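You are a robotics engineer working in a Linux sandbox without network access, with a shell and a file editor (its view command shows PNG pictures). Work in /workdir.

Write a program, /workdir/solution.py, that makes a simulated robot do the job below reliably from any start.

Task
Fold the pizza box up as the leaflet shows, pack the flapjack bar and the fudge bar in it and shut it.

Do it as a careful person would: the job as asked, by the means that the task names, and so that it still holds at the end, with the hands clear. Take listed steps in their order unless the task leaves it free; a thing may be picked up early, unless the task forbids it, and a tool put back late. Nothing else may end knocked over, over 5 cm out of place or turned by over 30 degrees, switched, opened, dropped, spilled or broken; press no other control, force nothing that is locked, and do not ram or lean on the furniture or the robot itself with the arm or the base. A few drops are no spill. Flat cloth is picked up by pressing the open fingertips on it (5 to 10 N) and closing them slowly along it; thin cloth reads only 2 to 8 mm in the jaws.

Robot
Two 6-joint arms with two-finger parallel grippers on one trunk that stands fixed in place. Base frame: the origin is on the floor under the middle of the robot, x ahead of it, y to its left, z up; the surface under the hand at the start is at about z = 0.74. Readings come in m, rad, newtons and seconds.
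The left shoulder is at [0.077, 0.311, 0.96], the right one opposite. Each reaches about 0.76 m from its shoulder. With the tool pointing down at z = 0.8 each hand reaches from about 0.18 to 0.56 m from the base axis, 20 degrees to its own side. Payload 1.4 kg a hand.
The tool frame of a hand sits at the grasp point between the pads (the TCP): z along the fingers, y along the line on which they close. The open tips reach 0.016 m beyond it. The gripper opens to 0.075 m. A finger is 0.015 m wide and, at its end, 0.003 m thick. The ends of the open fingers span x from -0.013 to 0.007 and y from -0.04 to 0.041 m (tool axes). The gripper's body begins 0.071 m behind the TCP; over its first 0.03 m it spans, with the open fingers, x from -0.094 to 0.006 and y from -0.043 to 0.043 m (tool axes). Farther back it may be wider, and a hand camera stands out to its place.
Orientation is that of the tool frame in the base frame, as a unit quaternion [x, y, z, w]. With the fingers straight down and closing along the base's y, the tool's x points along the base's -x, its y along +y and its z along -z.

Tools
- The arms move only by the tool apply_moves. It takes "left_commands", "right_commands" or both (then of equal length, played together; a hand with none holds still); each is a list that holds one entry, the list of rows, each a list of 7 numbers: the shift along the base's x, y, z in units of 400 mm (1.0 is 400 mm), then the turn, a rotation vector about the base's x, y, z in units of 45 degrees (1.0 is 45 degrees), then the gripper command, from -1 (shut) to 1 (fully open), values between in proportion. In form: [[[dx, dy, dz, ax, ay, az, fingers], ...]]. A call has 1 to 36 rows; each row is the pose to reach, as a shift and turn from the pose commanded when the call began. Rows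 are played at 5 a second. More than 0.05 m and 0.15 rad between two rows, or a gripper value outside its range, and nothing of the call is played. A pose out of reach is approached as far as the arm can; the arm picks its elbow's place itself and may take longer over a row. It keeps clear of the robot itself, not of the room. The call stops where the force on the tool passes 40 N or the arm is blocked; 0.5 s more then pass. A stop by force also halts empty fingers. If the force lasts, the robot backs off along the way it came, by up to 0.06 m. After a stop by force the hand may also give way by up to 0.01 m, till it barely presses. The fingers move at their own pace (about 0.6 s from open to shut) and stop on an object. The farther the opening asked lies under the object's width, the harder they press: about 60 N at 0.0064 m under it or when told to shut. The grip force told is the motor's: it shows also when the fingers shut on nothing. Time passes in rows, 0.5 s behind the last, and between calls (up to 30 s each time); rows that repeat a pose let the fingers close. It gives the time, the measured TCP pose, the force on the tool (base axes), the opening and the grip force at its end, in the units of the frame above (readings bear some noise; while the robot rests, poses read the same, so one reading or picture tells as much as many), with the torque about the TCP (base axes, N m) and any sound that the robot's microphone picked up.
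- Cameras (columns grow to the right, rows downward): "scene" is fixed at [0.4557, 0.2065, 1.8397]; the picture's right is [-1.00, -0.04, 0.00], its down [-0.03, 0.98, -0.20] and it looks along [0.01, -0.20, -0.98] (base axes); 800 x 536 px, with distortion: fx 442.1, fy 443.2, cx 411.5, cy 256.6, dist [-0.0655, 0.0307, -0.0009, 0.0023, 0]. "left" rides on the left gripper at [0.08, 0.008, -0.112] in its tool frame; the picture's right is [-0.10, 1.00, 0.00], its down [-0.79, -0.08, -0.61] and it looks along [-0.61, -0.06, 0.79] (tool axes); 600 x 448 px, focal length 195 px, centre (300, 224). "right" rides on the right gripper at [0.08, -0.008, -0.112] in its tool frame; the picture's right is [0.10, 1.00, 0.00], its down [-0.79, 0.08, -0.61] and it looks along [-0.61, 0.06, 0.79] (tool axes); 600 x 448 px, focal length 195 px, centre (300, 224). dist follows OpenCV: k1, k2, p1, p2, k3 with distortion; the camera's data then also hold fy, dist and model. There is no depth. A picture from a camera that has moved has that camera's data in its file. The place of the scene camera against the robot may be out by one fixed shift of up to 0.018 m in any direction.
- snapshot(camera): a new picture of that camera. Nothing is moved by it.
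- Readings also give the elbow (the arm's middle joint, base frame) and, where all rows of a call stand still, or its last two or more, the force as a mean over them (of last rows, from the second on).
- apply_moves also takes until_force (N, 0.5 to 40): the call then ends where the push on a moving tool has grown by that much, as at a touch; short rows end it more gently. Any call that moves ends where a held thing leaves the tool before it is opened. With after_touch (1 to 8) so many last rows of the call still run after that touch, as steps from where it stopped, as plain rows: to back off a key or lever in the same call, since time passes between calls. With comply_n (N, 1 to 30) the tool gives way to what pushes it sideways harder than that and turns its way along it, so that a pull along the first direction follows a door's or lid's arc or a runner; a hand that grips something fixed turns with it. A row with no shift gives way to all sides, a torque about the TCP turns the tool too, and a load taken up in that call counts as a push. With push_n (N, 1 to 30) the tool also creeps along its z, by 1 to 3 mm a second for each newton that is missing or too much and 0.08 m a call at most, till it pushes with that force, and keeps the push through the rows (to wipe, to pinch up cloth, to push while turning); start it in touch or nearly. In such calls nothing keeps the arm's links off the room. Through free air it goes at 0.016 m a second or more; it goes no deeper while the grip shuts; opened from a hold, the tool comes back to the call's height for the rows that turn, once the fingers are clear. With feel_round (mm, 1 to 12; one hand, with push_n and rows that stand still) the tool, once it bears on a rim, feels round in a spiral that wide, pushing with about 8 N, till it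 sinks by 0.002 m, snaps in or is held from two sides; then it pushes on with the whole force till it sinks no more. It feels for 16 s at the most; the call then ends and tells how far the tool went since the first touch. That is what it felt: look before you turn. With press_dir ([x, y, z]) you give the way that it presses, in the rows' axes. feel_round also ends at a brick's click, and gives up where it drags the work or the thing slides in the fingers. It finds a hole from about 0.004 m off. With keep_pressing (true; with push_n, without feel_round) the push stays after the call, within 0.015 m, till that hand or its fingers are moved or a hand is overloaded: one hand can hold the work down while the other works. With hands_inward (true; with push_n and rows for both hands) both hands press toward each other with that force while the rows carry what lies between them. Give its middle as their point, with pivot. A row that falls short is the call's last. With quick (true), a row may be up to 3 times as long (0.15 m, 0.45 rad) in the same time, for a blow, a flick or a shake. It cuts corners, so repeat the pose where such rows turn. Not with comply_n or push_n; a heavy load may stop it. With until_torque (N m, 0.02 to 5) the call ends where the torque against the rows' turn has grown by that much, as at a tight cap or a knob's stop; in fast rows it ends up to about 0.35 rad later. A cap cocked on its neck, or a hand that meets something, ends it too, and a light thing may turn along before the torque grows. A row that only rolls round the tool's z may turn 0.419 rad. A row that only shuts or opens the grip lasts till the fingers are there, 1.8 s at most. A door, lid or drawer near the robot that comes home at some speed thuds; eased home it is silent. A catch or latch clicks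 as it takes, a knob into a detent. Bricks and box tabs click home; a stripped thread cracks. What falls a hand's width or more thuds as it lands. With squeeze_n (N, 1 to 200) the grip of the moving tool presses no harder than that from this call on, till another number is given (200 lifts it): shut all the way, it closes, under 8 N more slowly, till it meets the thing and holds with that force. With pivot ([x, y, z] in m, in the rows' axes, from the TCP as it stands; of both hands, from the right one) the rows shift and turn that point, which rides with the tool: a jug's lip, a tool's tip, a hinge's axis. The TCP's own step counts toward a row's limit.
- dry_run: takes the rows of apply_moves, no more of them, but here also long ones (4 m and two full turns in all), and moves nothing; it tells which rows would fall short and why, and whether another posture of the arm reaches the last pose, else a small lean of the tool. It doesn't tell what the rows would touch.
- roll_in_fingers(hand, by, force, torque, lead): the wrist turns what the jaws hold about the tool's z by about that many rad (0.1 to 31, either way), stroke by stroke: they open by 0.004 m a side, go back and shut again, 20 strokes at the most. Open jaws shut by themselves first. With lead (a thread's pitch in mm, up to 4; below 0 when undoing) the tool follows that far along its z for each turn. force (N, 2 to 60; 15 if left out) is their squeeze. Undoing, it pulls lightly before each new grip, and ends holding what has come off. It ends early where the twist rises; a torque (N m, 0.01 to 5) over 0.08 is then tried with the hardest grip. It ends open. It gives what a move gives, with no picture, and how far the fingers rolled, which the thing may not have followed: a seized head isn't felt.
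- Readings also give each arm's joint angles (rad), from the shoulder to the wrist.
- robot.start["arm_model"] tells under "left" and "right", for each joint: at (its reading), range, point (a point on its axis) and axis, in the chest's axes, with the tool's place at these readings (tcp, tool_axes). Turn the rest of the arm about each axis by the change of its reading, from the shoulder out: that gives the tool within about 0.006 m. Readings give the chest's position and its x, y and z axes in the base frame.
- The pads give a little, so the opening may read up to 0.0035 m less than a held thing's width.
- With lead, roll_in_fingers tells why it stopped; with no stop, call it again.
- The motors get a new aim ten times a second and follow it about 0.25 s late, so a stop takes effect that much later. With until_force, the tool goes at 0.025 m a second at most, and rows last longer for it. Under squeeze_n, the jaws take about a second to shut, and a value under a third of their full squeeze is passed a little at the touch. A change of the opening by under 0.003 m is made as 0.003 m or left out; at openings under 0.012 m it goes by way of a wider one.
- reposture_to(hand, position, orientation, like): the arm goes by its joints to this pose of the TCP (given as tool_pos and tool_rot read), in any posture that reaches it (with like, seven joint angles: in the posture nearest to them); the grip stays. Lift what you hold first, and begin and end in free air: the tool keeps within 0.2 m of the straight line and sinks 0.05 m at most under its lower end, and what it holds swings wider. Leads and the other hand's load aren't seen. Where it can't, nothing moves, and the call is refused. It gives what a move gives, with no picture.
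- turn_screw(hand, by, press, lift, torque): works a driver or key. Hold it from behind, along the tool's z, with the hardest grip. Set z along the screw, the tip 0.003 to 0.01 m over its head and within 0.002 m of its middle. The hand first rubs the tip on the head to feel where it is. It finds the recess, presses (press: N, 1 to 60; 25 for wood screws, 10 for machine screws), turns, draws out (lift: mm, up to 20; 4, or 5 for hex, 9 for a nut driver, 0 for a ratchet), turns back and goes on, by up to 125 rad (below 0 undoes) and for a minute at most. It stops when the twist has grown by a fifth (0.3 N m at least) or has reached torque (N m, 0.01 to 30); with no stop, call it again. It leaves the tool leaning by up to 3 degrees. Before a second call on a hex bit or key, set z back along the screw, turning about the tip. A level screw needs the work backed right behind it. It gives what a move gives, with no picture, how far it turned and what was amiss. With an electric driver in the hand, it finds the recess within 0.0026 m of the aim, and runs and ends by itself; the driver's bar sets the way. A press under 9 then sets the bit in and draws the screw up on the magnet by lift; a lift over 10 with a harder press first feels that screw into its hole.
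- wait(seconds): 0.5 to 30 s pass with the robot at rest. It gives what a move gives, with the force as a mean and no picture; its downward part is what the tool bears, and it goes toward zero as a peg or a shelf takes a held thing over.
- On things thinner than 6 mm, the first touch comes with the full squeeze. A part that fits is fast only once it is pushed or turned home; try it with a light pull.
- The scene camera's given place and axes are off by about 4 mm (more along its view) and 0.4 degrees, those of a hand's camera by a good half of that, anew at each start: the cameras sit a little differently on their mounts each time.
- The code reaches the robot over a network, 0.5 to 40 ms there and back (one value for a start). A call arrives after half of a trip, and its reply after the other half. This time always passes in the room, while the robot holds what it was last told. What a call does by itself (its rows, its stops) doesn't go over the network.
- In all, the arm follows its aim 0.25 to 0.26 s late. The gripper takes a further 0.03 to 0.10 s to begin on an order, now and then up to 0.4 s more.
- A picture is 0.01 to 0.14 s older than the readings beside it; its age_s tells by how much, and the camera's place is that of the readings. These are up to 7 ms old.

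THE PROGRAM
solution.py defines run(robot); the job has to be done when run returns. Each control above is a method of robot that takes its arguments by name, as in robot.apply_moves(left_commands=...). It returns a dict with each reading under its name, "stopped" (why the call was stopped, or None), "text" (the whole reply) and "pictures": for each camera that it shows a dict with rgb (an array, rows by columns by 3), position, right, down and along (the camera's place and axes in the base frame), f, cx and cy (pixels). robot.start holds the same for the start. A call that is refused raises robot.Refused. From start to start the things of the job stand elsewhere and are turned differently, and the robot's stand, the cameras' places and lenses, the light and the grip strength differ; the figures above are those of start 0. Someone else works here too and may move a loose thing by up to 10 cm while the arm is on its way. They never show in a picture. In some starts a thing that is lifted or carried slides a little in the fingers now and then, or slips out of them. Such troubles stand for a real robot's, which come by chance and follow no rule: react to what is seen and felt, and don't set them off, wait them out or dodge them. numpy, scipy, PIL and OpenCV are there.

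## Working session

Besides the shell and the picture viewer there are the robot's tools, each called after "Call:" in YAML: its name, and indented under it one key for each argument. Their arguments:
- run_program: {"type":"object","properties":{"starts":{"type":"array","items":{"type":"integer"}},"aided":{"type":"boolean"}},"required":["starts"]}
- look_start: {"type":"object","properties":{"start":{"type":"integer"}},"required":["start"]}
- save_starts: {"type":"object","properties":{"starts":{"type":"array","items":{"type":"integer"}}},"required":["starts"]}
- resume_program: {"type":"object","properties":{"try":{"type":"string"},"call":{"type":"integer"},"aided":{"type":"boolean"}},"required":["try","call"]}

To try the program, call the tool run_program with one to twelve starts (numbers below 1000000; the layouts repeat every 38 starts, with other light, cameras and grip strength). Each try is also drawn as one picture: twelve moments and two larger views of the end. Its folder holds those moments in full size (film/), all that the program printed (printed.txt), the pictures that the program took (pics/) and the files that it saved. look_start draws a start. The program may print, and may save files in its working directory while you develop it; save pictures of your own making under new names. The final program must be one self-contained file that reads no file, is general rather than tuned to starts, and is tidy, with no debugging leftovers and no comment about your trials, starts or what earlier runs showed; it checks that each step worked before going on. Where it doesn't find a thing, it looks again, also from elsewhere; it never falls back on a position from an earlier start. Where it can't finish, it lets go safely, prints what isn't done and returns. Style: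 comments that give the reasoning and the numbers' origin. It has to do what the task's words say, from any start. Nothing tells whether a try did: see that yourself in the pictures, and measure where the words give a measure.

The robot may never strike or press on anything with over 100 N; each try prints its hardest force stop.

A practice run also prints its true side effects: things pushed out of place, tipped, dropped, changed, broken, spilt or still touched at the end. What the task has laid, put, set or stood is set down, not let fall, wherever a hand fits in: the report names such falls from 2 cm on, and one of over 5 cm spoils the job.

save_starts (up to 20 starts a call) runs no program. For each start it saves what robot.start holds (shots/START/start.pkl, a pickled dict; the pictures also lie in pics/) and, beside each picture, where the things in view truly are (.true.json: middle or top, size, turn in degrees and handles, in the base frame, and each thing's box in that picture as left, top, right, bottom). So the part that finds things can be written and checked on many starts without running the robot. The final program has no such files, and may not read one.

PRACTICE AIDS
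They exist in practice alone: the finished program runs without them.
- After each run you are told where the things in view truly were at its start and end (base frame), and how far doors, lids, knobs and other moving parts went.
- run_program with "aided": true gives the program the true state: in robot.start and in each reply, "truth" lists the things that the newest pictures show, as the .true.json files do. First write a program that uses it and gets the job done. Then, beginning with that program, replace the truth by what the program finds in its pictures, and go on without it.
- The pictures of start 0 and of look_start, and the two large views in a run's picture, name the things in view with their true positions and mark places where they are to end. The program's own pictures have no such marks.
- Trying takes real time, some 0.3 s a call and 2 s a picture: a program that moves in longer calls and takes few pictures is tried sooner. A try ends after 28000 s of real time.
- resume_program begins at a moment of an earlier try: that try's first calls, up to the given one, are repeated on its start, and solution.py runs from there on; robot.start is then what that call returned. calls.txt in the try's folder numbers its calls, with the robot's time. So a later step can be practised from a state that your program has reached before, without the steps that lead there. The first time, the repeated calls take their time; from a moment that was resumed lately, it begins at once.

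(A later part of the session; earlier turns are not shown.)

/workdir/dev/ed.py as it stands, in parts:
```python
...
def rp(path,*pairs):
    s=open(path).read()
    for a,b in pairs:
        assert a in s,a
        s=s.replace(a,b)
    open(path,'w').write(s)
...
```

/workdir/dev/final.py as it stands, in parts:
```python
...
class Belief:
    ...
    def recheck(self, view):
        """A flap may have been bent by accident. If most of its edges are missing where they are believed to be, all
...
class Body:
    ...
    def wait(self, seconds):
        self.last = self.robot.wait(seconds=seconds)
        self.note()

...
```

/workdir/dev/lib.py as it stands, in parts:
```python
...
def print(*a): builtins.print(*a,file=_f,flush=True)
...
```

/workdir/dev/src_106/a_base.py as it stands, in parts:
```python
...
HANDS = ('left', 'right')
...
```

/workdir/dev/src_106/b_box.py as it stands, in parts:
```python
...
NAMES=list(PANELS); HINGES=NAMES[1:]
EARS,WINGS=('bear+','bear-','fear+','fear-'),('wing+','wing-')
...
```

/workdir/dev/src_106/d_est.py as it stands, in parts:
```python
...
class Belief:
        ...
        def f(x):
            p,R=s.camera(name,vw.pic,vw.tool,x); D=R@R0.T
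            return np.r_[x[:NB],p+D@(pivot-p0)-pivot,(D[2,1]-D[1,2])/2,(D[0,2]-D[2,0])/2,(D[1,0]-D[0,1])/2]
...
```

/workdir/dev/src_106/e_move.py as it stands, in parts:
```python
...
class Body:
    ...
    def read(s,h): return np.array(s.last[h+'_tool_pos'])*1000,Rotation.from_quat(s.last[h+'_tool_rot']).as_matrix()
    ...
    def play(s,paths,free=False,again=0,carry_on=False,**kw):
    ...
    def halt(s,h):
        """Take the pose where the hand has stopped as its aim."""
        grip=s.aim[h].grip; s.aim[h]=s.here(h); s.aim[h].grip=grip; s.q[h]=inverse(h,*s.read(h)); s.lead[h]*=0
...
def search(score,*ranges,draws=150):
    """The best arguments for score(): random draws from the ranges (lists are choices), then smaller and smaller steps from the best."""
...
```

```bash
cd /workdir; grep -n -A22 "def recheck" src/d_est.py; grep -h -A1 "recheck" runs/106_*/out.txt | cut -c1-130; grep -n -B3 -A25 "^#roll the front" runs/106_start88/out.txt | cut -c1-140 | sed -n 1,120p
```

```text
80:    def recheck(s,vw):
81-        """A flap may have been bent by accident. If most of its edges are missing where they are believed to be, all its angles are tried.
82-        Another one is taken if it finds most of the edges, and wins by the worth of 30 mm of edge."""
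83-        vw.p,vw.R=s.camera(vw.name,vw.pic,vw.tool,s.x); found,missed=edge_votes(vw,s.x)
84-        for name in(*EARS,*WINGS,'flap'):
85-            k=NAMES.index(name); i=6+HINGES.index(name)
86-            if s.free[i-6] and (missed[k]>max(2.5,0.7*found[k]) or s.doubt(name)>7):
87-                angles=np.arange(-1.2*(name in EARS),2.4,0.045); tried=try_angles(vw,s.x,i,angles); scores=tried.sum(2)@[1,-1]; best=scores.argmax(); near=abs(angles-np.clip(s.x[i],*angles[[0,-1]]))<0.15
88-                if scores[best]>scores[near].max()+6 and tried[best,0,k]>2*tried[best,1,k]: log('   recheck',name,'%.0f -> %.0f'%tuple(np.degrees([s.x[i],angles[best]]))); s.put(i,angles[best],0.07)
   recheck flap 64 -> 52
  v111r  0.67/111 back=20 
--
   recheck flap 68 -> 52
  v104r  0.57/101 back=19 ERR wing+:94~2
--
   recheck fear+ 82 -> 73
  v49r  0.80/86  ERR side-:74~2
--
   recheck flap 66 -> 52
  v106r  0.51/120 back=18 
--
   recheck flap 66 -> 52
  v110r  0.41/74 back=22 
--
   recheck bear+ -20 -> -2
  v26l  0.81/147  
--
   recheck fear- 82 -> 70
  v56l  0.80/124  ERR top:14~2 inner:19~3
--
   recheck flap 62 -> 52
  v120r  0.84/94  
--
   recheck flap 71 -> 46
  v104r  0.49/100 back=18 ERR flap:46~4
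--
   recheck wing+ 0 -> 98
  v21r  0.71/129  ERR side+:91~1 side-:65~1
--
   recheck wing+ 95 -> 3
  v26l  0.75/128  
--
   recheck flap 70 -> 57
  v120r  0.59/83  
--
   recheck flap 67 -> 54
  v122r  0.53/60  
198-  v68l  0.79/143 top=-0 inner=22 side+=79 fear-=66 B392,-109,52 ERR top:13~2 fear-:81~3
199-  v69l  0.72/77  ERR top:13~2 fear-:81~3
200-@22 816.3
201:#roll the front 9:l,1,45,-20,-40 hold -40,-4,0,13,19,97 t816 cpu177
202-  v70r  0.73/164  ERR top:13~2 inner:9~3 fear-:81~3
203-    hold r -39,-5,0 e 7,-3,-2 F -4,1,26 w0/44 | 
204-  v71l  0.73/100  ERR top:13~3 inner:10~3 fear-:81~3
205-    80 l 157,41,39 e 2,-4,-11 F 7,-5,-2 w0/43 | front=16 top=10 inner=39
206-    115 l 113,42,76 e -6,-3,0 F 6,-8,-1 w19/0 | front=63 top=8 inner=34 side+=78 side-=77 fear+=82 fear-=82
207-    140 l 85,43,78 e -5,-2,-1 F 3,-5,2 w50/0 | front=86 top=6 inner=32 fear+=89 fear-=89
208-    158 l 58,43,75 e 1,-2,-2 F 4,-4,1 w62/0 | front=96 top=13 inner=43 side-=76 fear+=123 fear-=120
209-    168 l 65,44,75 e 1,-1,6 F 0,3,5 w62/0 | front=94 fear+=108 fear-=105
210-    183 l 64,43,65 e 0,-2,6 F 1,3,9 w55/1 | inner=59 fear+=105 fear-=103
211-    205 l 62,43,61 e 0,-2,15 F 2,5,15 w39/2 | inner=68
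212-    harder l 66,44,58 e 5,-6,15 F -1,6,23 w40/4 | inner=71 fear-=105
213-    down l 95,45,52 e 2,-5,35 F 6,10,28 w37/0 | inner=74 side-=78 fear+=106
214-    hard l 86,37,58 e -6,-10,41 F 1,11,24 w0/44 | inner=68 fear+=112 fear-=112
215-   !!  ['right OOR: row 3 (row 3: the arm would meet the other arm; short by 0.006 m and 0.017 rad)']
216-   !!  ['right OOR: row 1 (row 1: the arm would meet the other arm; short by 0.02 m and 0.035 rad)']
217-   !!  ['right OOR: row 1 (row 1: the arm would meet the other arm; short by 0.032 m and 0.035 rad)']
218-  v72l  0.89/194 front=53 top=4 inner=40 fear+=83 fear-=81 B378,-128,54 
219-  v73l  0.86/141  
220-  v74l  0.91/133  
221-@23 887.2
222-#true side+ 15:l,-1,21,0,-12 hold -33,-18,0,3,19,18 t887 cpu182
223-  v75r  0.93/149  
224-    hold r -38,-19,0 e 1,-7,-3 F 3,-2,13 w0/38 | 
225-  v76l  0.83/118  
226-    at102 l 17,81,54 e -4,1,14 F 0,8,8 w34/1 | side+=92 fear+=89
--
237-  v81r  0.87/84  
238-  v82r  0.79/81  
239-@25 942.9
240:#roll the front 13:l,1,45,-20,-40 hold -40,-2,0,20,-2,-40 t943 cpu188
241-  v83r  0.91/217  
242-    hold r -47,-2,0 e -6,-3,-2 F -3,0,26 w0/44 | 
243-  v84l  0.90/155  
244-    115 l 108,47,70 e -11,2,-6 F 3,-5,0 w19/0 | front=72 side-=82 fear+=86 fear-=86
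245-    140 l 86,46,75 e -3,1,-3 F 1,-1,1 w49/0 | front=84 inner=46 fear+=88 fear-=88
246-    158 l 54,45,78 e -3,0,0 F 1,2,0 w62/0 | front=91 top=9 inner=59 fear+=91 fear-=92
247-    168 l 59,45,70 e -5,0,1 F -1,0,4 w62/0 | front=88 inner=69 fear+=89 fear-=89
248-    183 l 65,45,58 e 0,0,-2 F -1,0,5 w56/1 | front=82 top=13 inner=90
249-    205 l 61,45,42 e -1,0,-5 F 0,2,5 w39/1 | front=90 inner=109
250-    down l 90,44,28 e -6,0,11 F 3,6,17 w35/6 | top=20 inner=112 side+=84 side-=84 fear+=91 fear-=91
251-    hard l 92,44,27 e -3,-1,10 F 0,6,14 w12/35 | top=48 inner=123 side+=87 side-=87
252-   !! row 3 (left hand): the held thing left the tool|ose 
253-    eased l 87,44,26 e 0,-1,15 F 0,-3,17 w8/54 | top=58 inner=122
254-press 11 88,-59,52,5,20,-18
255-  v85r  0.89/87  ERR top:82~2 inner:97~2
256-    15 r 83,-60,54 e -2,-1,-1 F -1,1,15 w2/0 | 
257-    30 r 81,-59,50 e -5,0,-5 F 2,0,27 w1/0 | 
258-    loose l 87,50,6 e 1,4,-5 F -2,-1,6 w14/11 | top=69 inner=105
259-   !! row 2 (left hand): the held thing left the tool|ose 
260-    15 r 113,-64,109 e 33,-6,54 F 1,-1,1 w2/0 | top=75 side+=89 side-=89
261-    30 r 77,-62,66 e -3,-4,11 F 0,0,1 w2/0 | 
262-    loose l 93,56,5 e 7,10,-6 F 0,1,1 w14/0 | top=72 inner=107
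263-    15 r 112,-62,110 e 35,-3,56 F -2,3,0 w2/0 | inner=108
264-    30 r 77,-59,68 e 0,-1,13 F 0,0,1 w2/0 | 
265-    loose l 93,56,5 e 7,11,-6 F -1,1,3 w14/1 | top=68 B381,-123,53
--
292-  v87l  0.90/87  ERR top:19~3 inner:88~3
293-  v88l  0.56/120  ERR top:20~3 inner:88~3
294-@26 1090.8
295:#roll the front 12:l,1,44,-20,-40 hold -28,1,0,17,4,-43 t1091 cpu197
296-  v89r  0.91/183  ERR top:20~3 inner:89~3
297-    hold r -36,3,1 e -7,2,-2 F -1,0,22 w0/41 | 
298-  v90l  0.90/170  ERR top:21~3 inner:89~3
299-    upright l 100,44,37 e 7,-1,-4 F 4,-2,0 w69/1 | front=77 top=39 inner=65 side-=82 fear+=94 fear-=87
300-    cover l 91,45,43 e -2,0,0 F 2,2,0 w52/1 | front=91 top=37 inner=63 fear-=94
301-    205 l 63,45,44 e 2,1,-3 F -2,-1,3 w41/1 | front=85 inner=86 side+=85 side-=85 fear+=89 fear-=89
302-   !! row 8 (left hand): the held thing left the tool|ose 
303-    down l 96,54,3 e 7,10,-14 F 3,4,7 w36/0 | front=88 top=54 inner=96 side+=87 side-=87
304-    up l 99,52,9 e 8,7,-8 F 1,-2,-2 w35/1 | 
305-    hard l 96,53,9 e 5,9,-8 F 0,-2,0 w9/54 | front=90 top=61 inner=119 TILT1
306-    eased l 94,54,3 e 2,10,-9 F 0,3,11 w9/24 | top=63 inner=117
307-press 11 88,-57,52,7,23,-23
308-  v91r  0.95/70 B392,-108,52 ERR top:82~2 inner:97~2
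309-   !! row 5 (left hand): the held thing left the tool|ose 
310-    15 r 75,-66,36 e -13,-7,-19 F -4,2,12 w2/0 | top=66 inner=114
311-    loose l 90,53,5 e 9,8,-7 F 1,1,0 w12/2 | top=64
312-    15 r 73,-59,31 e -14,-6,-24 F 4,-4,12 w2/0 | top=67 side-=89
313-    loose l 89,53,5 e 8,8,-6 F 1,-1,1 w14/1 | top=65 inner=109
314-    15 r 85,-59,51 e -6,-3,-4 F 2,-2,17 w2/2 | inner=113 bear+=91
315-    30 r 83,-58,47 e -8,-2,-8 F 1,-2,28 w2/3 | top=67
316-   !!  ['heard: click, click']
317-    loose l 90,53,5 e 8,8,-7 F 0,2,0 w14/0 | top=87 inner=93 side+=89
318-  v92l  0.82/166  
319-@27 1177.6
320-lift the flap only -13 leaflet 128
```

```bash
cd /workdir; sed -n '/^def wedged/,$p' src/f_fold.py; grep -n "^ROLL\|^def plan_roll\|^def roll_over\|^def wedged" src/f_fold.py
```

```text
def wedged(st): return st.ang['front']>75 and st.ang['front']+bend(st,'inner')>215
def plan_roll(b,st,draws=100):
    touch=('front','top','inner','fear+','fear-'); cards=[Card(st)]+[Card(with_angles(st,curled(a))) for a in(110,158,205,270)]
    def keys(h,sign,along,pitch,lean):
        J=Jaws(st,'front',h,sign,along,pitch); first=roll_start(J,st,lean); poses=curl_pose(J,110,lean),cover_pose(J,lean,60) if curled_up(st) else over_pose(J,158),over_pose(J,205),J.pose(1,(1.3,16),0,35)
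        return [(first.but(Z*50),cards[0],()),(first,cards[0],touch)]+[(pt,c,touch) for pt,c in zip(poses,cards[1:])][int(curled_up(st)):]
    def plan(h,span):
        def worth(sign,along,pitch,lean): return rate(b,h,keys(h,sign,along,pitch,lean))-0.1*abs(pitch+20*sign*np.sign(along))-0.1*(lean+40)-0.08*(45-abs(along))
        score,how=search(worth,[1,-1],span,(-40,40),(-40,-22),draws=draws*2//3)
        if score>-15: score=min(score,plan_press(b,st,OTHER[h],b.bulk(h,Jaws(st,'front',h,*how[:3]).pose(0,(-3,10),0,9)),draws//2)[0]+3)
        return score,[h]+how,keys(h,*how),((-42,10),(-65,65),0)
    return best_pair(b,st,[plan(h,span) for h in HANDS for span in((-45,-20),(20,45))],draws)
def upright_pose(J,front,start,lean,**kw):
    """The outer pad stands the front wall up; the curled inner wall, 58 mm long, passes between the jaws."""
    return scoop_pose(J,53,front,start,max(lean,-28),w=70,**kw)
def cover_pose(J,lean,w):
    """With the outer pad on the upright front wall, the hand leans out until the inner fingertip is above the inner wall's edge."""
    return J.pose(1,(1.3,42),lean,w,(-2,0))
def roll_start(J,st,lean):
    """Where the fingers begin: before the inner wall's edge, or astride the front if an earlier go has left it curled."""
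    if curled_up(st): return upright_pose(J,st.ang['front'],st.ang['front'],lean,gap=16)
    if st.ang['front']<30: return curl_pose(J,st.ang['front']+bend(st,'inner'),lean,gap=18).but(f=(0,0,0))
    return curl_pose(J,118,lean,gap=18).but(f=(0,0,0))
def roll_over(b,plan):
    """Carry the inner wall's edge up, over the ears and down, then seat its tabs."""
    _,(*how,lean),hold=plan; h=how[0]; take_hold(b,h,hold)
    st=b.est.box(); b.travel(h,roll_start(Jaws(st,'front',*how),st,lean).but(Z*50)); st=observe(b,h)
    J=Jaws(st,'front',*how); last=min(st.ang['front']+bend(st,'inner'),118); clicks=max(b.clicks+1,2); loose={n:(72,92) for n in ROLLED if n[-1] in'+-'}
    b.outcomes=tuple({**dict(zip(('front','top','inner'),ranges)),**loose} for ranges in UNROLLED)
    shift=follow(b,h,[roll_start(J,st,lean)],step=14)
    if curled_up(st):
        now=st.ang['front']; shift=follow(b,h,[upright_pose(J,a,now,lean,force=(0,2)) for a in np.linspace(now,90,7)],shift*0.7,step=5,most=12,squeeze_n=20); rep(b,h,'upright')
        shift=follow(b,h,[cover_pose(J,lean,w) for w in(70,70,60,50,50)],shift*0.7,step=5,most=12); rep(b,h,'cover')
    else:
        for a in(a for a in(80,115,140) if a>last):
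            shift=follow(b,h,[curl_pose(J,t,lean) for t in np.linspace(last,a,6)[1:]],shift*0.7,step=8 if a<100 else 4,most=12,squeeze_n=20); rep(b,h,str(a)); last=a
        pt=over_pose(J,158); shift=settle(b,h,pt,follow(b,h,[pt,pt],shift*0.7,step=4,most=16),1,most=16); shift-=J.out*(shift@J.out); rep(b,h,'158')
    for a in(168,183,205)[2*curled_up(st):]: shift=follow(b,h,[over_pose(J,a)]*2,shift*0.7,step=3,most=12); rep(b,h,str(a))
    if b.err[2]<-7: b.go(h,*[b.aim[h].but(f=J.out*5-Z*14)]*3,step=3,again=1,carry_on=True); rep(b,h,'harder')
    heard=b.clicks; close_wall(b,h,J,shift*[1,1,0])
    if b.width(h)<5: b.outcomes=b.outcomes[2:]
    try: seat_tabs(b,h,J,clicks)
    finally:
        if b.clicks>=heard+2: b.locked=True; b.est.fix(ROLLED); b.outcomes=({},)
    b.go(h,*[b.here(h).but(w=26 if b.locked else 60)]*2,squeeze_n=200,again=1,carry_on=True); come_clear(b); make_way(b,OTHER[h]); st=review(b,h)
    if b.clicks>=2 and st.ang['front']+bend(st,'inner')>258: b.locked=True; b.est.fix(ROLLED)
def close_wall(b,h,J,shift):
    """Work the jaws down over the double wall and squeeze it, in turns. Fingertips on the floor would jam, so they are lifted off it first."""
    for down in(10,16,22):
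        wedge=[J.pose(1,(1.3,z),lean,35,(-1,-down*part)).but(shift) for z,lean,part in((34,-10,0.5),(22,-5,1),(16,0,1),(16,0,1))]
        b.go(h,*wedge,step=4,again=3,carry_on=True,squeeze_n=20); rep(b,h,'down'); deep=J.place(b.here(h).point(J.tip))[1]<20
        if deep: b.go(h,*[J.pose(1,(1.3,16),0,35).but(shift/2)]*3,again=1,carry_on=True); rep(b,h,'up')
        b.go(h,*[J.pose(1,(1.3,16),0,9,(0,0 if deep else -6)).but(shift/2,grip=0)]*6,step=5,again=2,carry_on=True,squeeze_n=55); rep(b,h,'hard')
        if b.width(h)<13: break
def seat_tabs(b,h,J,clicks):
    """Squeeze the double wall until the tabs are over their slots, and have the other hand press them in."""
    if not 5<b.width(h)<16: return
    g=OTHER[h]; clamp=J.pose(0,(J.place(b.here(h).point(J.tip))[0],10),0,9,(0,-8))
    for n,a in ROLLED.items(): b.est.expect(n,a,2)
    b.go(h,clamp,clamp,clamp,again=1,carry_on=True,squeeze_n=200); rep(b,h,'eased')
    pt=b.aim[g].but(f=(0,0,0)); del b.holding[g]; b.go(g,pt,pt.but(Z*65),step=20); value,how=plan_press(b,b.est.box(),g,b.bulk(h),200); log('press %.0f'%value,I(how))
    b.est.loosen(place=5,yaw=1.5); b.travel(g,hold_pose(b.est.box(),g,*how,up=35)); st=observe(b,g,steady=False)
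    u=88.
    for _ in range(5):
        over=hold_pose(st,g,u,*how[1:],up=7); shift=settle(b,g,over,follow(b,g,[over],step=14,most=10),most=10)*[1,1,0]
        for f in(15,30):
            pt=hold_pose(st,g,u,*how[1:],press=f).but(shift); b.go(g,pt,pt,pt,again=2,carry_on=True); rep(b,g,str(f))
            if b.here(g).point(pt.at)[2]<TABLE+40: break
        b.wait(1.5); u+=3 if (b.here(g).point(pt.at)-st.c)@st.R[:,0]<74 else -2.3
        if b.clicks<clicks: b.go(h,*[clamp.but(w=14)]*3,again=1,carry_on=True); rep(b,h,'loose')
        if b.clicks>=clicks: return b.go(g,over)
        b.go(h,*[clamp]*3,again=2,carry_on=True); b.go(g,b.here(g).but(Z*(over.point()[2]-b.here(g).point(over.at)[2])),over,again=2,carry_on=True)
260:ROLLED={'front':90,'top':82,'inner':97,'side+':89,'side-':89,'fear+':90,'fear-':90}
265:def wedged(st): return st.ang['front']>75 and st.ang['front']+bend(st,'inner')>215
266:def plan_roll(b,st,draws=100):
288:def roll_over(b,plan):
```

```bash
cd /workdir; sed -n '/^class Body/,/def route/p' src/e_move.py; sed -n 265,291p runs/106_start88/out.txt | cut -c1-130 | uniq | head -14
```

```text
class Body:
    def __init__(s,robot):
        s.robot=robot; s.last=robot.start; s.est=Belief(robot.start); s.room=None
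        s.cmd={h:s.read(h) for h in HANDS}; s.aim={h:s.here(h) for h in HANDS}
        s.lead={h:np.zeros(6) for h in HANDS}; s.bias={h:np.zeros(6) for h in HANDS}; s.fric={h:FRICTION.copy() for h in HANDS}
        s.q={h:inverse(h,*s.read(h)) for h in HANDS}; s.lost=set(); s.holding={}; s.cargo={}; s.clicks=s.overloads=0
        s.casts=dict.fromkeys(('scene',*HANDS),0); s.tries=Counter(); s.setbacks=Counter(); s.cleared=set(); s.packed={}; s.locked=s.back_folded=False; s.doubts=s.outcomes=(); s.checked=False; s.err=s.eye=None
    def read(s,h): return np.array(s.last[h+'_tool_pos'])*1000,Rotation.from_quat(s.last[h+'_tool_rot']).as_matrix()
    def width(s,h): return s.last[h+'_width']*1000
    def here(s,h):
        p,R=s.est.true(h,*s.read(h)); return Pt(p,R,min(s.width(h),OPEN),np.zeros(3))
    def balls(s,h,pt=None):
        pt=pt or s.aim[h]; return arm_balls(h,inverse(h,pt.tcp,pt.R),pt.w)
    def bulk(s,h,*pts):
        """An arm as an obstacle to the other one. The robot's own check goes by the poses that are asked for, so these count too."""
        postures=[]
        for pt in pts or [s.aim[h]]: motor=s.est.joints(h,pt.tcp,pt.R,1); postures+=[s.balls(h,pt),arm_balls(h,motor+pressing(h,motor,pt),pt.w)]
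        return obstacle(*postures)
    def spare(s,h,pt,card,touch=None,other=None,bar=None):
        q=inverse(h,pt.tcp,pt.R)
        if ease(q)<-40 or q[2]<STRAIGHT+1e-6: return min(ease(q),-28)-np.linalg.norm(forward(h,q)[0]-pt.tcp)
        motor=s.est.joints(h,pt.tcp,pt.R,1)
        if ease(motor)<-15: return ease(motor)
        lag=pressing(h,motor,pt) if pt.f.any() else np.zeros(6)
        return min(ease(motor),500*(MOST_LAG-abs(lag[1])),s.clearance(arm_balls(h,q,pt.w),arm_balls(h,motor+lag,pt.w),card,touch,other,bar))
    def clearance(s,true,asked,card,touch=None,other=None,bar=None):
        room=min(s.room.spare(true,card,touch,bar),(beyond(asked,CHEST[None])[:,0]-RADII).min()-4)
        return room if other is None else min(room,apart(true,other)-6,apart(asked,other)-10)
    def path(s,h,pts,step=30.,spin=6.):
        out=[s.aim[h]]
        for p in pts: out+=between(out[-1],p,step,spin)
        return out[1:]
    def row(s,h,pt):
        q=s.est.joints(h,pt.tcp,pt.R); s.lead[h]=np.clip(s.lead[h]+(q-s.q[h])/0.003,-1,1); s.q[h]=q
        lag=pressing(h,q,pt); lag/=max(abs(lag[1])/(MOST_LAG-0.008),1)
        p,R,_,_=forward(h,np.clip(q+lag+s.fric[h]*s.lead[h]+s.bias[h],Q_LOW+0.02,Q_HIGH-0.02))
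        return p,R,pt
    def play(s,paths,free=False,again=0,carry_on=False,**kw):
        rows={h:[s.row(h,p) for p in v] for h,v in paths.items()}; n=max(len(v) for v in rows.values())
        rows={h:v+v[-1:]*(n-len(v)) for h,v in rows.items()}
        i=shortfalls=0
        while i<n:
            out=[]; index=[]; prev={h:s.cmd[h] for h in rows}
            while i<n:
                d={h:(rows[h][i][0]-prev[h][0],rotvec(rows[h][i][1]@prev[h][1].T)) for h in rows}
                k=int(max(max(np.linalg.norm(a)/48,np.linalg.norm(b)/0.144) for a,b in d.values()))+1
                if out and (len(out)+k>36 or any(np.trace(rows[h][i][1]@s.cmd[h][1].T)<-0.7 for h in rows)): break
                for t in np.arange(1,k+1)/k: out.append({h:(prev[h][0]+d[h][0]*t,turn(d[h][1]*t)@prev[h][1],rows[h][i][2]) for h in rows})
                prev={h:rows[h][i][:2] for h in rows}; index+=[i]*k; i+=1
            args={h+'_commands':[[[*((r[h][0]-s.cmd[h][0])/400).tolist(),*(rotvec(r[h][1]@s.cmd[h][1].T)/(np.pi/4)).tolist(),float(np.clip(2*r[h][2].grip/OPEN-1,-1,1))] for r in out]] for h in rows}
            was={h:s.read(h) for h in rows}
            s.last=s.robot.apply_moves(**args,**kw); s.note()
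            short={h:(int(k),1000*float(far),float(turned)) for h,k,far,turned in re.findall(SHORT,s.last['text'])}
            end=min([len(out)]+[k for k,_,_ in short.values()])
            for h in rows:
                before=out[end-2][h] if end>1 else s.cmd[h]; s.cmd[h]=out[end-1][h][:2]; s.aim[h]=out[end-1][h][2]; p,R=s.read(h)
                s.est.moved(h,np.linalg.norm(p-was[h][0])/120+np.linalg.norm(rotvec(R@was[h][1].T))/0.7+0.03)
                if h in short:
                    s.lost.add(h); (p,R),(_,far,turned)=s.cmd[h],short[h]
                    s.cmd[h]=(p+unit(before[0]-p)*far,turn(unit(rotvec(before[1]@R.T))*turned)@R)
            if s.last['stopped']:
                for h in rows: s.cmd[h]=s.read(h); s.halt(h)
                at=re.search(r'row (\d+)',s.last['stopped'])
                if not(again and at and ('limit' in s.last['stopped'] or carry_on and 'left the tool' in s.last['stopped'])): return False
                again-=1; i=index[min(int(at.group(1)),len(index))-1]
            elif short:
                shortfalls+=1; i=index[end-1]+1
                if shortfalls>10 or max(far for _,far,_ in short.values())>(25 if i==n else 50):
                    for h in rows: s.halt(h)
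                    raise Stuck('an arm cannot follow its way')
        if free:
            for h in rows:
                if h in s.lost or np.linalg.norm(s.read(h)[0]-forward(h,s.q[h])[0])>25: s.resync(h); continue
                e=np.clip(s.q[h]-inverse(h,*s.read(h)),-0.02,0.02); e[1:4]*=ramp(s.q[h][2],0.6,1.0)
                s.bias[h]+=0.25*e; felt=s.fric[h]+0.2*e*s.lead[h]; s.fric[h]=np.clip(felt,0.4*FRICTION,2*FRICTION)
        return True
    def halt(s,h):
        """Take the pose where the hand has stopped as its aim."""
        grip=s.aim[h].grip; s.aim[h]=s.here(h); s.aim[h].grip=grip; s.q[h]=inverse(h,*s.read(h)); s.lead[h]*=0
    def note(s): s.clicks+=s.last['text'].count('click'); s.overloads+='limit' in(s.last['stopped'] or'')
    def wait(s,seconds): s.last=s.robot.wait(seconds=seconds); s.note()
    def go(s,h,*pts,step=30.,spin=6.,**kw): return s.play({h:s.path(h,pts,step,spin)},**kw)
    def resync(s,h):
        """After a stop the robot's commanded pose is unknown; a move by the joints sets it anew."""
        p,R,_=s.row(h,s.aim[h])
        try: s.last=s.robot.reposture_to(hand=h,position=(p/1000).tolist(),orientation=Rotation.from_matrix(R).as_quat().tolist(),like=list(s.last[h+'_joint angles']))
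        except s.robot.Refused: return
        s.cmd[h]=(p,R); s.lost.discard(h); s.note()
    def berth(s,h,q,w,card,other):
        """The clearance of an arm on its way, and of what it carries."""
        p,R,_,_=forward(h,q); room=s.clearance(arm_balls(h,q,w),arm_balls(h,s.est.joints(h,p,R,1),w),card,None,other)
        if h not in s.cargo: return room
        P=p+s.cargo[h]@R.T; return min(room,card.gaps(P).min()-18,beyond(P,s.room.solids()).min()-18,P[:,2].min()-TABLE-22,s.room.on_table(P).min()+8)
    def route(s,h,goal,start=None):
    loose l 93,56,5 e 7,11,-6 F -1,1,3 w14/1 | top=68 B381,-123,53
    15 r 109,-61,111 e 34,-3,56 F -2,2,1 w2/0 | inner=112
    30 r 75,-60,67 e 0,-1,13 F 0,1,1 w2/0 | 
    loose l 94,56,5 e 8,10,-7 F 0,1,1 w12/2 | top=64
   !! row 3 (left hand): the held thing left the tool|ose 
    15 r 113,-62,122 e 40,-3,67 F 0,-1,1 w2/0 | inner=115
    30 r 77,-59,77 e 4,-1,23 F 1,1,1 w2/0 | 
    loose l 92,57,5 e 6,11,-7 F -1,1,1 w14/1 | inner=111
   !!  ["right OOR: row 8 (row 8: the arm can't take that pose from this posture; short by 0.014 m and 0.017 rad)"]
   !!  ["right OOR: row 1 (row 1: the arm can't take that pose from this posture; short by 0.021 m and 0.035 rad)"]
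   !!  ["right OOR: row 1 (row 1: the arm can't take that pose from this posture; short by 0.027 m and 0.035 rad)"]
   !!  ["right OOR: row 1 (row 1: the arm can't take that pose from this posture; short by 0.038 m and 0.035 rad)"]
   !!  ["right OOR: row 1 (row 1: the arm can't take that pose from this posture; short by 0.022 m and 0.017 rad)"]
   !!  ["right OOR: row 1 (row 1: the arm can't take that pose from this posture; short by 0.025 m and 0.017 rad)"]
```

```bash
cd /workdir; grep -rh -m1 "left the tool" runs/0[0-6]*/printed.txt runs/0[0-6]*/out.txt 2>/dev/null | awk '{ if (length($0)>m) {m=length($0); l=$0} } END {print substr(l,1,500)}'; grep -rh "commanded p" runs/*/printed.txt runs/*/out.txt 2>/dev/null | cut -c1-420 | sort | uniq | awk 'length>150' | head -5
cat > solution.py <<'E'
import numpy as np
def run(robot):
    def show(tag,r):
        print(tag,r['stopped']); print('   L',np.round(np.array(r['left_tool_pos'])*1000),r['left_force'],'R',np.round(np.array(r['right_tool_pos'])*1000),r['right_force'])
    def line(d,n,g=-1): return [[[*(np.array(d)*(i+1)/n/400).tolist(),0,0,0,g] for i in range(n)]]
    r=robot.start; show('start',r)
    L,R=(np.array(r[h+'_tool_pos'])*1000 for h in('left','right'))
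    r=robot.apply_moves(left_commands=line([480-L[0],300-L[1],0],10),right_commands=line([420-R[0],-200-R[1],0],10)); show('over',r)
    r=robot.apply_moves(right_commands=line([0,0,756-35-R[2]],20)); show('press',r)
    r=robot.wait(seconds=1); show('wait',r)
    r=robot.apply_moves(left_commands=line([0,0,756-130-L[2]],30)); show('ram',r)
    r=robot.wait(seconds=1); show('wait',r)
    r=robot.apply_moves(right_commands=line([0,0,60],6)); show('lift60',r)
    r=robot.apply_moves(left_commands=line([0,0,100],6),right_commands=line([0,0,60],6)); show('up',r)
E
```

```text
   !! row 32 (right hand): the held thing left the tool; the commanded ['the right forearm leant on something, up to 22 N']
   !! ght hand):  limit at 40 N (the readings are from af ['stopped (right hand): the force on the tool passed its limit at 40 N (the readings are from after the stop); the commanded pose is']
   !! ght hand): the arm was blocked (hand on something outside)|ose is now the measured one ['stopped (right hand): the arm was blocked (hand on something outside); the commanded pose is now the measured one']
   !! ght hand): the force on the tool passed its limit at 40 N (the r ['stopped (right hand): the force on the tool passed its limit at 40 N (the readings are from after the stop); the commanded pose is']
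   !! stopped in row 2 (right hand): the arm was blocked (hand on something outside); the commanded pose is now the measured one ["right hand out of reach, approached as far as the arm can: row 1 (row 1: the arm would meet the robot's body; short by 0.004 m and 0.0 rad)"]
   !! stopped in row 2 (right hand): the force on the tool passed its limit at 40 N (the readings are from after the stop); the commanded pose is now the measured one ['stops so far: 1, the hardest at 40 N', 'stopped in row 2 (right hand): the force on the tool passed its limit at 40 N (the readings are from after the stop); the commanded pose is now the measured one']
```

Call:
run_program:
  starts: [0]
  aided: true

```text
start 0: the program ran to its end; ended at 20 s after 7 calls; force stops 0; side effects: none; picture: runs/109_start0/film.png
truly, at the start (base frame, m): pizza box middle [0.442, -0.146, 0.741], turned 143.0 degrees; flapjack bar middle [0.533, 0.101, 0.748], turned 121.0 degrees; pizza box inside top [0.441, -0.148, 0.743], turned 143.0 degrees; fudge bar middle [0.609, 0.224, 0.748], turned 173.0 degrees; pizza box right side middle [0.352, -0.077, 0.741], turned to 0.0 degrees (shut 90.0, open 0.0); pizza box right back ear middle [0.281, -0.171, 0.741], turned to 0.0 degrees (shut 90.0, open 0.0); pizza box back wall middle [0.37, -0.24, 0.741], turned to -0.0 degrees (shut 90.0, open 0.0); pizza box right front ear middle [0.424, 0.016, 0.741], turned to -0.0 degrees (shut 90.0, open 0.0); pizza box right lid wing middle [0.218, -0.27, 0.741], turned to 0.0 degrees (shut 90.0, open 0.0); pizza box lid middle [0.301, -0.33, 0.741], turned to 0.0 degrees (shut 90.0, open 0.0); pizza box front wall middle [0.514, -0.052, 0.741], turned to -0.0 degrees (shut 90.0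, open 0.0); pizza box wall top middle [0.532, -0.029, 0.741], turned to -0.0 degrees (shut 90.0, open 0.0); pizza box left back ear middle [0.46, -0.308, 0.741], turned to 0.0 degrees (shut 90.0, open 0.0); pizza box left side middle [0.532, -0.215, 0.741], turned to 0.0 degrees (shut 90.0, open 0.0); pizza box inner wall middle [0.55, -0.005, 0.741], turned to -0.0 degrees (shut 90.0, open 0.0); pizza box left lid wing middle [0.381, -0.395, 0.741], turned to 0.0 degrees (shut 90.0, open 0.0)
truly, at the end (base frame, m): pizza box middle [0.442, -0.146, 0.742], turned 143.0 degrees; flapjack bar middle [0.533, 0.101, 0.748], turned 121.0 degrees; pizza box inside top [0.441, -0.148, 0.743], turned 143.0 degrees; fudge bar middle [0.609, 0.224, 0.748], turned 173.0 degrees; pizza box back wall middle [0.37, -0.24, 0.742], turned to 0.0 degrees (shut 90.0, open 0.0); pizza box left side middle [0.532, -0.215, 0.742], turned to 0.0 degrees (shut 90.0, open 0.0); pizza box left back ear middle [0.46, -0.308, 0.742], turned to 0.0 degrees (shut 90.0, open 0.0); pizza box right side middle [0.352, -0.077, 0.742], turned to 0.0 degrees (shut 90.0, open 0.0); pizza box right back ear middle [0.281, -0.171, 0.742], turned to 0.0 degrees (shut 90.0, open 0.0); pizza box lid middle [0.301, -0.33, 0.742], turned to -0.0 degrees (shut 90.0, open 0.0); pizza box front wall middle [0.514, -0.052, 0.741], turned to -0.0 degrees (shut 90.0, open 0.0); pizza box left lid wing middle [0.381, -0.395, 0.742], turned to 0.0 degrees (shut 90.0, open 0.0); pizza box left front ear middle [0.603, -0.122, 0.742], turned to -0.0 degrees (shut 90.0, open 0.0); pizza box wall top middle [0.532, -0.029, 0.741], turned to 0.0 degrees (shut 90.0, open 0.0); pizza box right lid wing middle [0.218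, -0.27, 0.742], turned to -0.0 degrees (shut 90.0, open 0.0); pizza box right front ear middle [0.424, 0.016, 0.742], turned to -0.0 degrees (shut 90.0, open 0.0)
truly, parts that move: pizza box right side turns from 90 (shut) to 0 (open) degrees: 0 at the start, 0 to 0 on the way, 0 at the end; pizza box right back ear turns from 90 (shut) to 0 (open) degrees: 0 at the start, 0 to 0 on the way, 0 at the end; pizza box back wall turns from 90 (shut) to 0 (open) degrees: -0 at the start, -0 to -0 on the way, 0 at the end; pizza box right front ear turns from 90 (shut) to 0 (open) degrees: -0 at the start, -0 to -0 on the way, -0 at the end; pizza box right lid wing turns from 90 (shut) to 0 (open) degrees: 0 at the start, 0 to 0 on the way, -0 at the end; pizza box lid turns from 90 (shut) to 0 (open) degrees: 0 at the start, 0 to 0 on the way, -0 at the end; pizza box front wall turns from 90 (shut) to 0 (open) degrees: -0 at the start, -0 to -0 on the way, -0 at the end; pizza box wall top turns from 90 (shut) to 0 (open) degrees: -0 at the start, -0 to -0 on the way, 0 at the end
start None
   L [337. 511. 952.] [-0.6, 0.0, -0.6] R [ 311. -118.  952.] [-0.4, -0.5, -0.8]
over None
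   L [476. 301. 954.] [-4.7, 0.4, -2.4] R [ 420. -198.  954.] [-6.1, -0.8, -2.5]
press None
   L [476. 301. 954.] [-5.2, -0.5, -1.7] R [ 423. -199.  757.] [-4.9, -0.1, 16.8]
wait None
   L [477. 301. 954.] [-5.2, -0.1, -0.8] R [ 423. -199.  757.] [-4.5, -0.8, 16.4]
ram None
   L [481. 301. 704.] [-15.5, 1.8, 33.1] R [ 424. -199.  756.] [-3.8, -0.4, 16.3]
wait None
   L [481. 301. 704.] [-15.8, 0.9, 32.2] R [ 424. -199.  756.] [-3.6, -0.6, 16.6]
lift60 None
   L [481. 301. 704.] [-16.0, 2.3, 31.9] R [ 415. -200.  774.] [2.5, 0.6, -1.8]
up None
   L [480. 301. 721.] [6.6, 1.0, -2.8] R [ 417. -201.  832.] [1.7, 0.6, -2.2]
```

```bash
cd /workdir; cat > solution.py <<'E'
import numpy as np
def run(robot):
    def show(tag,r): print(tag,(r['stopped'] or '')[:150],'| L',np.round(np.array(r['left_tool_pos'])*1000),r['left_force'][2],'R',np.round(np.array(r['right_tool_pos'])*1000),r['right_force'][2])
    def line(d,n,g=-1): return [[[*(np.array(d)*(i+1)/n/400).tolist(),0,0,0,g] for i in range(n)]]
    r=robot.start; L,R=(np.array(r[h+'_tool_pos'])*1000 for h in('left','right'))
    r=robot.apply_moves(left_commands=line([430-L[0],20-L[1],0],16),right_commands=line([380-R[0],-300-R[1],0],16))
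    r=robot.apply_moves(right_commands=line([0,0,756-35-R[2]],20)); show('press',r)
    r=robot.apply_moves(left_commands=line([0,0,756-170-L[2]],36)); show('push',r)
    r=robot.wait(seconds=1); show('wait',r)
    r=robot.apply_moves(right_commands=line([0,0,60],6)); show('lift60',r)
    r=robot.apply_moves(left_commands=line([0,0,100],6),right_commands=line([0,0,60],6))
E
```

```text
(no output)
```

Call:
run_program:
  starts: [0]
  aided: true

```text
start 0: the program ran to its end; ended at 20 s after 6 calls; force stops 1, the hardest at 43 N; side effects: none; picture: runs/110_start0/film.png
truly, at the start (base frame, m): pizza box middle [0.442, -0.146, 0.741], turned 143.0 degrees; flapjack bar middle [0.533, 0.101, 0.748], turned 121.0 degrees; pizza box inside top [0.441, -0.148, 0.743], turned 143.0 degrees; fudge bar middle [0.609, 0.224, 0.748], turned 173.0 degrees; pizza box right side middle [0.352, -0.077, 0.741], turned to 0.0 degrees (shut 90.0, open 0.0); pizza box right back ear middle [0.281, -0.171, 0.741], turned to 0.0 degrees (shut 90.0, open 0.0); pizza box back wall middle [0.37, -0.24, 0.741], turned to -0.0 degrees (shut 90.0, open 0.0); pizza box right front ear middle [0.424, 0.016, 0.741], turned to -0.0 degrees (shut 90.0, open 0.0); pizza box right lid wing middle [0.218, -0.27, 0.741], turned to 0.0 degrees (shut 90.0, open 0.0); pizza box lid middle [0.301, -0.33, 0.741], turned to 0.0 degrees (shut 90.0, open 0.0); pizza box front wall middle [0.514, -0.052, 0.741], turned to -0.0 degrees (shut 90.0, open 0.0); pizza box wall top middle [0.532, -0.029, 0.741], turned to -0.0 degrees (shut 90.0, open 0.0); pizza box left back ear middle [0.46, -0.308, 0.741], turned to 0.0 degrees (shut 90.0, open 0.0); pizza box left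 side middle [0.532, -0.215, 0.741], turned to 0.0 degrees (shut 90.0, open 0.0); pizza box inner wall middle [0.55, -0.005, 0.741], turned to -0.0 degrees (shut 90.0, open 0.0); pizza box left lid wing middle [0.381, -0.395, 0.741], turned to 0.0 degrees (shut 90.0, open 0.0)
truly, at the end (base frame, m): pizza box middle [0.442, -0.146, 0.742], turned 143.0 degrees; flapjack bar middle [0.533, 0.101, 0.748], turned 121.0 degrees; pizza box inside top [0.441, -0.148, 0.743], turned 143.0 degrees; fudge bar middle [0.609, 0.224, 0.748], turned 173.0 degrees; pizza box right front ear middle [0.424, 0.016, 0.742], turned to -0.0 degrees (shut 90.0, open 0.0); pizza box back wall middle [0.37, -0.24, 0.742], turned to -0.0 degrees (shut 90.0, open 0.0); pizza box lid middle [0.301, -0.33, 0.741], turned to 0.0 degrees (shut 90.0, open 0.0); pizza box left back ear middle [0.46, -0.308, 0.742], turned to 0.0 degrees (shut 90.0, open 0.0); pizza box left lid wing middle [0.381, -0.395, 0.742], turned to 0.1 degrees (shut 90.0, open 0.0); pizza box wall top middle [0.532, -0.029, 0.742], turned to -0.0 degrees (shut 90.0, open 0.0); pizza box inner wall middle [0.55, -0.005, 0.742], turned to -0.0 degrees (shut 90.0, open 0.0); pizza box front wall middle [0.514, -0.052, 0.742], turned to 0.0 degrees (shut 90.0, open 0.0); pizza box right side middle [0.352, -0.077, 0.742], turned to -0.0 degrees (shut 90.0, open 0.0); pizza box right back ear middle [0.281, -0.171, 0.742], turned to -0.0 degrees (shut 90.0, open 0.0); pizza box right lid wing middle [0.218, -0.27, 0.742], turned to 0.0 degrees (shut 90.0, open 0.0); pizza box left side middle [0.532, -0.215, 0.742], turned to 0.0 degrees (shut 90.0, open 0.0)
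truly, parts that move: pizza box right side turns from 90 (shut) to 0 (open) degrees: 0 at the start, 0 to 0 on the way, -0 at the end; pizza box right back ear turns from 90 (shut) to 0 (open) degrees: 0 at the start, 0 to 0 on the way, -0 at the end; pizza box back wall turns from 90 (shut) to 0 (open) degrees: -0 at the start, -0 to -0 on the way, -0 at the end; pizza box right front ear turns from 90 (shut) to 0 (open) degrees: -0 at the start, -0 to -0 on the way, -0 at the end; pizza box right lid wing turns from 90 (shut) to 0 (open) degrees: 0 at the start, 0 to 0 on the way, 0 at the end; pizza box lid turns from 90 (shut) to 0 (open) degrees: 0 at the start, 0 to 0 on the way, 0 at the end; pizza box front wall turns from 90 (shut) to 0 (open) degrees: -0 at the start, -0 to -0 on the way, 0 at the end; pizza box wall top turns from 90 (shut) to 0 (open) degrees: -0 at the start, -0 to -0 on the way, -0 at the end
press  | L [417.  80. 955.] -2.0 R [ 379. -290.  756.] 22.5
push stopped in row 31 (left hand): the force on the tool passed its limit at 43 N (the readings are from after the stop); the commanded pose is now the me | L [408.  84. 757.] 6.7 R [ 376. -290.  759.] 0.9
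wait  | L [408.  84. 758.] 4.4 R [ 380. -290.  758.] 0.1
lift60  | L [408.  84. 758.] 4.4 R [ 375. -290.  810.] -2.6
```

```bash
cd /workdir; python3 - <<'E'
exec(open('/workdir/dev/ed.py').read())
rp(M,("""                for h in rows: s.cmd[h]=s.read(h); s.halt(h)
                at=re.search(r'row (\\d+)',s.last['stopped'])
                if not(again and at and ('limit' in s.last['stopped'] or carry_on and 'left the tool' in s.last['stopped'])): return False
""","""                why=s.last['stopped']; at=re.search(r'row (\\d+)',why); s.recover(*rows)
                if not(again and at and ('limit' in why or carry_on and 'left the tool' in why)): return False
"""),
("""    def note(s): s.clicks""","""    def recover(s,*moving):
        \"\"\"A stop sets the commands of both hands to where they are. A hand that was moving or is overloaded stays there; one that was only holding takes up its push again.\"\"\"
        if not s.last['stopped']: return
        for h in HANDS:
            s.cmd[h]=s.read(h)
            if h in moving or h+' hand' in s.last['stopped']: s.halt(h)
        for h in HANDS:
            if s.aim[h].f.any(): s.play({h:[s.aim[h]]*2})
    def note(s): s.clicks"""),
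("s.last=s.robot.wait(seconds=seconds); s.note()","s.last=s.robot.wait(seconds=seconds); s.note(); s.recover()"),
("s.cmd[h]=(p,R); s.lost.discard(h); s.note()","s.cmd[h]=(p,R); s.lost.discard(h); s.note(); s.recover(h)"))
rp(F,("    if b.holding.get(g)==how: return\n","    if b.holding.get(g)==how and b.aim[g].f.any(): return\n"))
rp(D,("def recheck(s,vw):","def recheck(s,vw,flaps):"),("for name in(*EARS,*WINGS,'flap'):\n            k=NAMES","for name in flaps:\n            k=NAMES"))
rp(W,("b.est.recheck(vw)","b.est.recheck(vw,(*EARS,*WINGS,'flap') if b.locked else EARS)"))
E
grep -n "stopped" src/*.py | cut -c1-170; grep -n -A14 "^class Pt" src/*.py | cut -c1-220; sed -n '/def route/,$p' src/e_move.py; grep -n -A6 "^== Body.play\|^== Body.resync" dev/notes*.txt | cut -c1-330; grep -c "" /dev/null; grep -h "stopped (" runs/10[06]_*/out.txt | cut -c1-120 | sort | uniq -c
```

```text
src/e_move.py:91:            if s.last['stopped']:
src/e_move.py:92:                why=s.last['stopped']; at=re.search(r'row (\d+)',why); s.recover(*rows)
src/e_move.py:107:        """Take the pose where the hand has stopped as its aim."""
src/e_move.py:111:        if not s.last['stopped']: return
src/e_move.py:114:            if h in moving or h+' hand' in s.last['stopped']: s.halt(h)
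src/e_move.py:117:    def note(s): s.clicks+=s.last['text'].count('click'); s.overloads+='limit' in(s.last['stopped'] or'')
src/e_move.py:9:class Pt:
src/e_move.py-10-    """A way point: tool point `at` is at p; R tool axes; w opening; f force the tool is to put on things; grip: opening asked for"""
src/e_move.py-11-    def __init__(s,p,R,w,at=TIP,f=(0,0,0),grip=None):
src/e_move.py-12-        s.R=R; s.w=w; s.at=np.array(at,float); s.f=np.array(f,float); s.tcp=np.array(p,float)-R@s.at; s.grip=w if grip is None else grip
src/e_move.py-13-    def point(s,at=None): return s.tcp+s.R@(s.at if at is None else at)
src/e_move.py-14-    def but(s,shift=(0,0,0),w=None,f=None,grip=None):
src/e_move.py-15-        return Pt(s.point()+shift,s.R,s.w if w is None else w,s.at,s.f if f is None else f,grip if grip is not None or w is not None else s.grip)
src/e_move.py-16-def between(a,b,step,spin=6.):
src/e_move.py-17-    pa,pb=a.point(b.at),b.point(); d=rotvec(b.R@a.R.T)
src/e_move.py-18-    n=max(1,int(np.ceil(max(np.linalg.norm(pb-pa)/step,np.linalg.norm(b.tcp-a.tcp)/36,np.degrees(np.linalg.norm(d))/spin,np.linalg.norm(b.f-a.f)/6,abs(b.w-a.w)/max(step*1.5,6))-1e-6)))
src/e_move.py-19-    return [Pt(pa+(pb-pa)*t,turn(d*t)@a.R,a.w+(b.w-a.w)*t,b.at,a.f+(b.f-a.f)*t,a.grip+(b.grip-a.grip)*t) for t in np.arange(1,n+1)/n]
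src/e_move.py-20-def pose_of(h,q,w): return Pt(*forward(h,q)[:2],w,np.zeros(3))
src/e_move.py-21-def rest_pose(h,swing=20): return Pt(shoulder(h)+heading(swing*SIDE[h])*215+Z*15,pointing(swing*SIDE[h]),OPEN)
src/e_move.py-22-def pressing(h,q,pt):
src/e_move.py-23-    """How far the joints' aims must lie beyond q, so that the soft arm puts the way point's force on things."""
    def route(s,h,goal,start=None):
        """Poses that lead by the joints to the goal, and how much they lack of 14 mm clearance. It tries the direct way, ways over higher poses, then random detours."""
        start=start or s.aim[h]; card=Card(s.est.box()); other=s.bulk(OTHER[h]); a,z,home=(inverse(h,p.tcp,p.R) for p in(start,goal,rest_pose(h)))
        def raised(q,by): return q+np.array([0,-0.3,0.05,0.05,0,0])*by
        def tucked(q): return np.r_[q[0],home[1:5],q[5]]
        vias=[[],[raised((a+z)/2,0.5)]]+[[raised(a,k),raised(z,k)] for k in(0.35,0.8,1.4)]+[[raised(a,k),tucked(a),tucked(z),raised(z,k)] for k in(0,0.4,0.9)]+[[raised(a,k),home,raised(z,k)] for k in(0,0.4,0.9)]
        vias+=[[z+(a-z)*DICE.uniform()+DICE.normal(size=6)*[0.1,0.25,0.3,0.3,0.15,0.2]] for _ in range(80)]
        best=(-np.inf,None); ends=[s.berth(h,q,p.w,card,other) for q,p in((a,start),(z,goal))]
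        for via in vias:
            qs=[a]
            for q in via+[z]:
                n=int(max(abs(q-qs[-1])/[0.07,0.07,0.09,0.12,0.12,0.135]))+1; qs+=list(np.linspace(qs[-1],q,n+1)[1:])
            k=np.arange(len(qs)); ws=start.w+(goal.w-start.w)*np.minimum(k/min(k[-1],5),1)
            need=np.minimum(14,np.minimum(ends[0]-2+3*k,ends[1]-2+3*k[::-1]))
            lack=np.inf
            for q,w,m in zip(qs,ws,need):
                lack=min(lack,s.berth(h,q,w,card,other)-m,300*joint_margin(q))
                if lack<best[0]: break
            if lack>best[0]: best=(lack,[pose_of(h,q,w) for q,w in zip(qs[1:-1],ws[1:-1])]+[goal])
            if lack>=0 or via is vias[10] and best[0]>-6: break
        return best
    def at_rest(s,h): return np.linalg.norm(s.aim[h].tcp-rest_pose(h).tcp)<5
    def travel(s,h,goal):
        if h in s.lost and s.here(h).point(TIP)[2]>TABLE+25: s.halt(h); s.resync(h)
        lack,pts=s.route(h,goal)
        if lack<-14 and not s.at_rest(OTHER[h]) and not s.aim[OTHER[h]].f.any():
            s.play({OTHER[h]:s.route(OTHER[h],rest_pose(OTHER[h]))[1]}); lack,pts=s.route(h,goal)
        if lack<-14: raise Stuck('no clear way for the %s arm'%h)
        return s.play({h:pts},free=True,squeeze_n=200)
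    def look(s,name):
        r=s.robot.snapshot(camera=name); tell(r)
        pic=r['pictures'][name]; s.casts[name]+=cast_votes(pic['rgb'])
        vw=s.est.view(name,{**pic,'rgb':balanced(pic['rgb'],s.casts[name])},None if name=='scene' else s.read(name)); vw.room=s.room
        for h in HANDS: vw.hide(s.balls(h,s.here(h)),RADII*np.where(DEPTH>200,0.85,1))
        for h,P in s.cargo.items(): vw.hide(s.here(h).tcp+P@s.here(h).R.T,np.full(len(P),13))
        return vw
def search(score,*ranges,draws=150):
    """The best arguments for score(): random draws from the ranges (lists are choices), then smaller and smaller steps from the best."""
    def draw(): return [r[DICE.integers(len(r))] if isinstance(r,list) else DICE.uniform(*r) for r in ranges]
    def vary(near,size): return [x if isinstance(r,list) else float(np.clip(x+DICE.normal()*size*(r[1]-r[0]),*r)) for x,r in zip(near,ranges)]
    found=sorted(((score(*x),x) for x in(draw() for _ in range(draws))),key=lambda f:-f[0])[:3]
    for k in range(draws):
        i=k%3 if k<draws//2 else int(np.argmax([f[0] for f in found])); x=vary(found[i][1],0.15*(1-k/draws)+0.015); v=score(*x)
        if v>found[i][0]: found[i]=(v,x)
    return max(found,key=lambda f:f[0])
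dev/notes1.txt:197:== Body.play k=k
dev/notes1.txt-198-Move one or both hands through lists of poses; False if the robot stopped on the way. After a stop by force it goes on up to `again` times; with `carry_on` also after a reported slip, which a flap that is let go looks like. `free` says that nothing was touched, so that the error at the end teaches the joints' 
dev/notes1.txt-199-@ out=[] || Fill one call: 36 rows at most, each under 0.05 m and 0.15 rad, and less than half a turn in all.
dev/notes1.txt-200-@ short= || A row that falls short ends the call, and the robot's commanded pose is then that much behind ours.
dev/notes1.txt-201-== Body.note
dev/notes1.txt-202-Count the clicks of tabs and the stops by force that the last reply tells of.
dev/notes1.txt-203-== Body.go
0
      1    !! ght hand):  limit at 40 N (the readings are from af ['stopped (right hand): the force on the tool passed its limit
      1    !! ght hand): the arm was blocked (hand on something outside)|ose is now the measured one ['stopped (right hand): the
```

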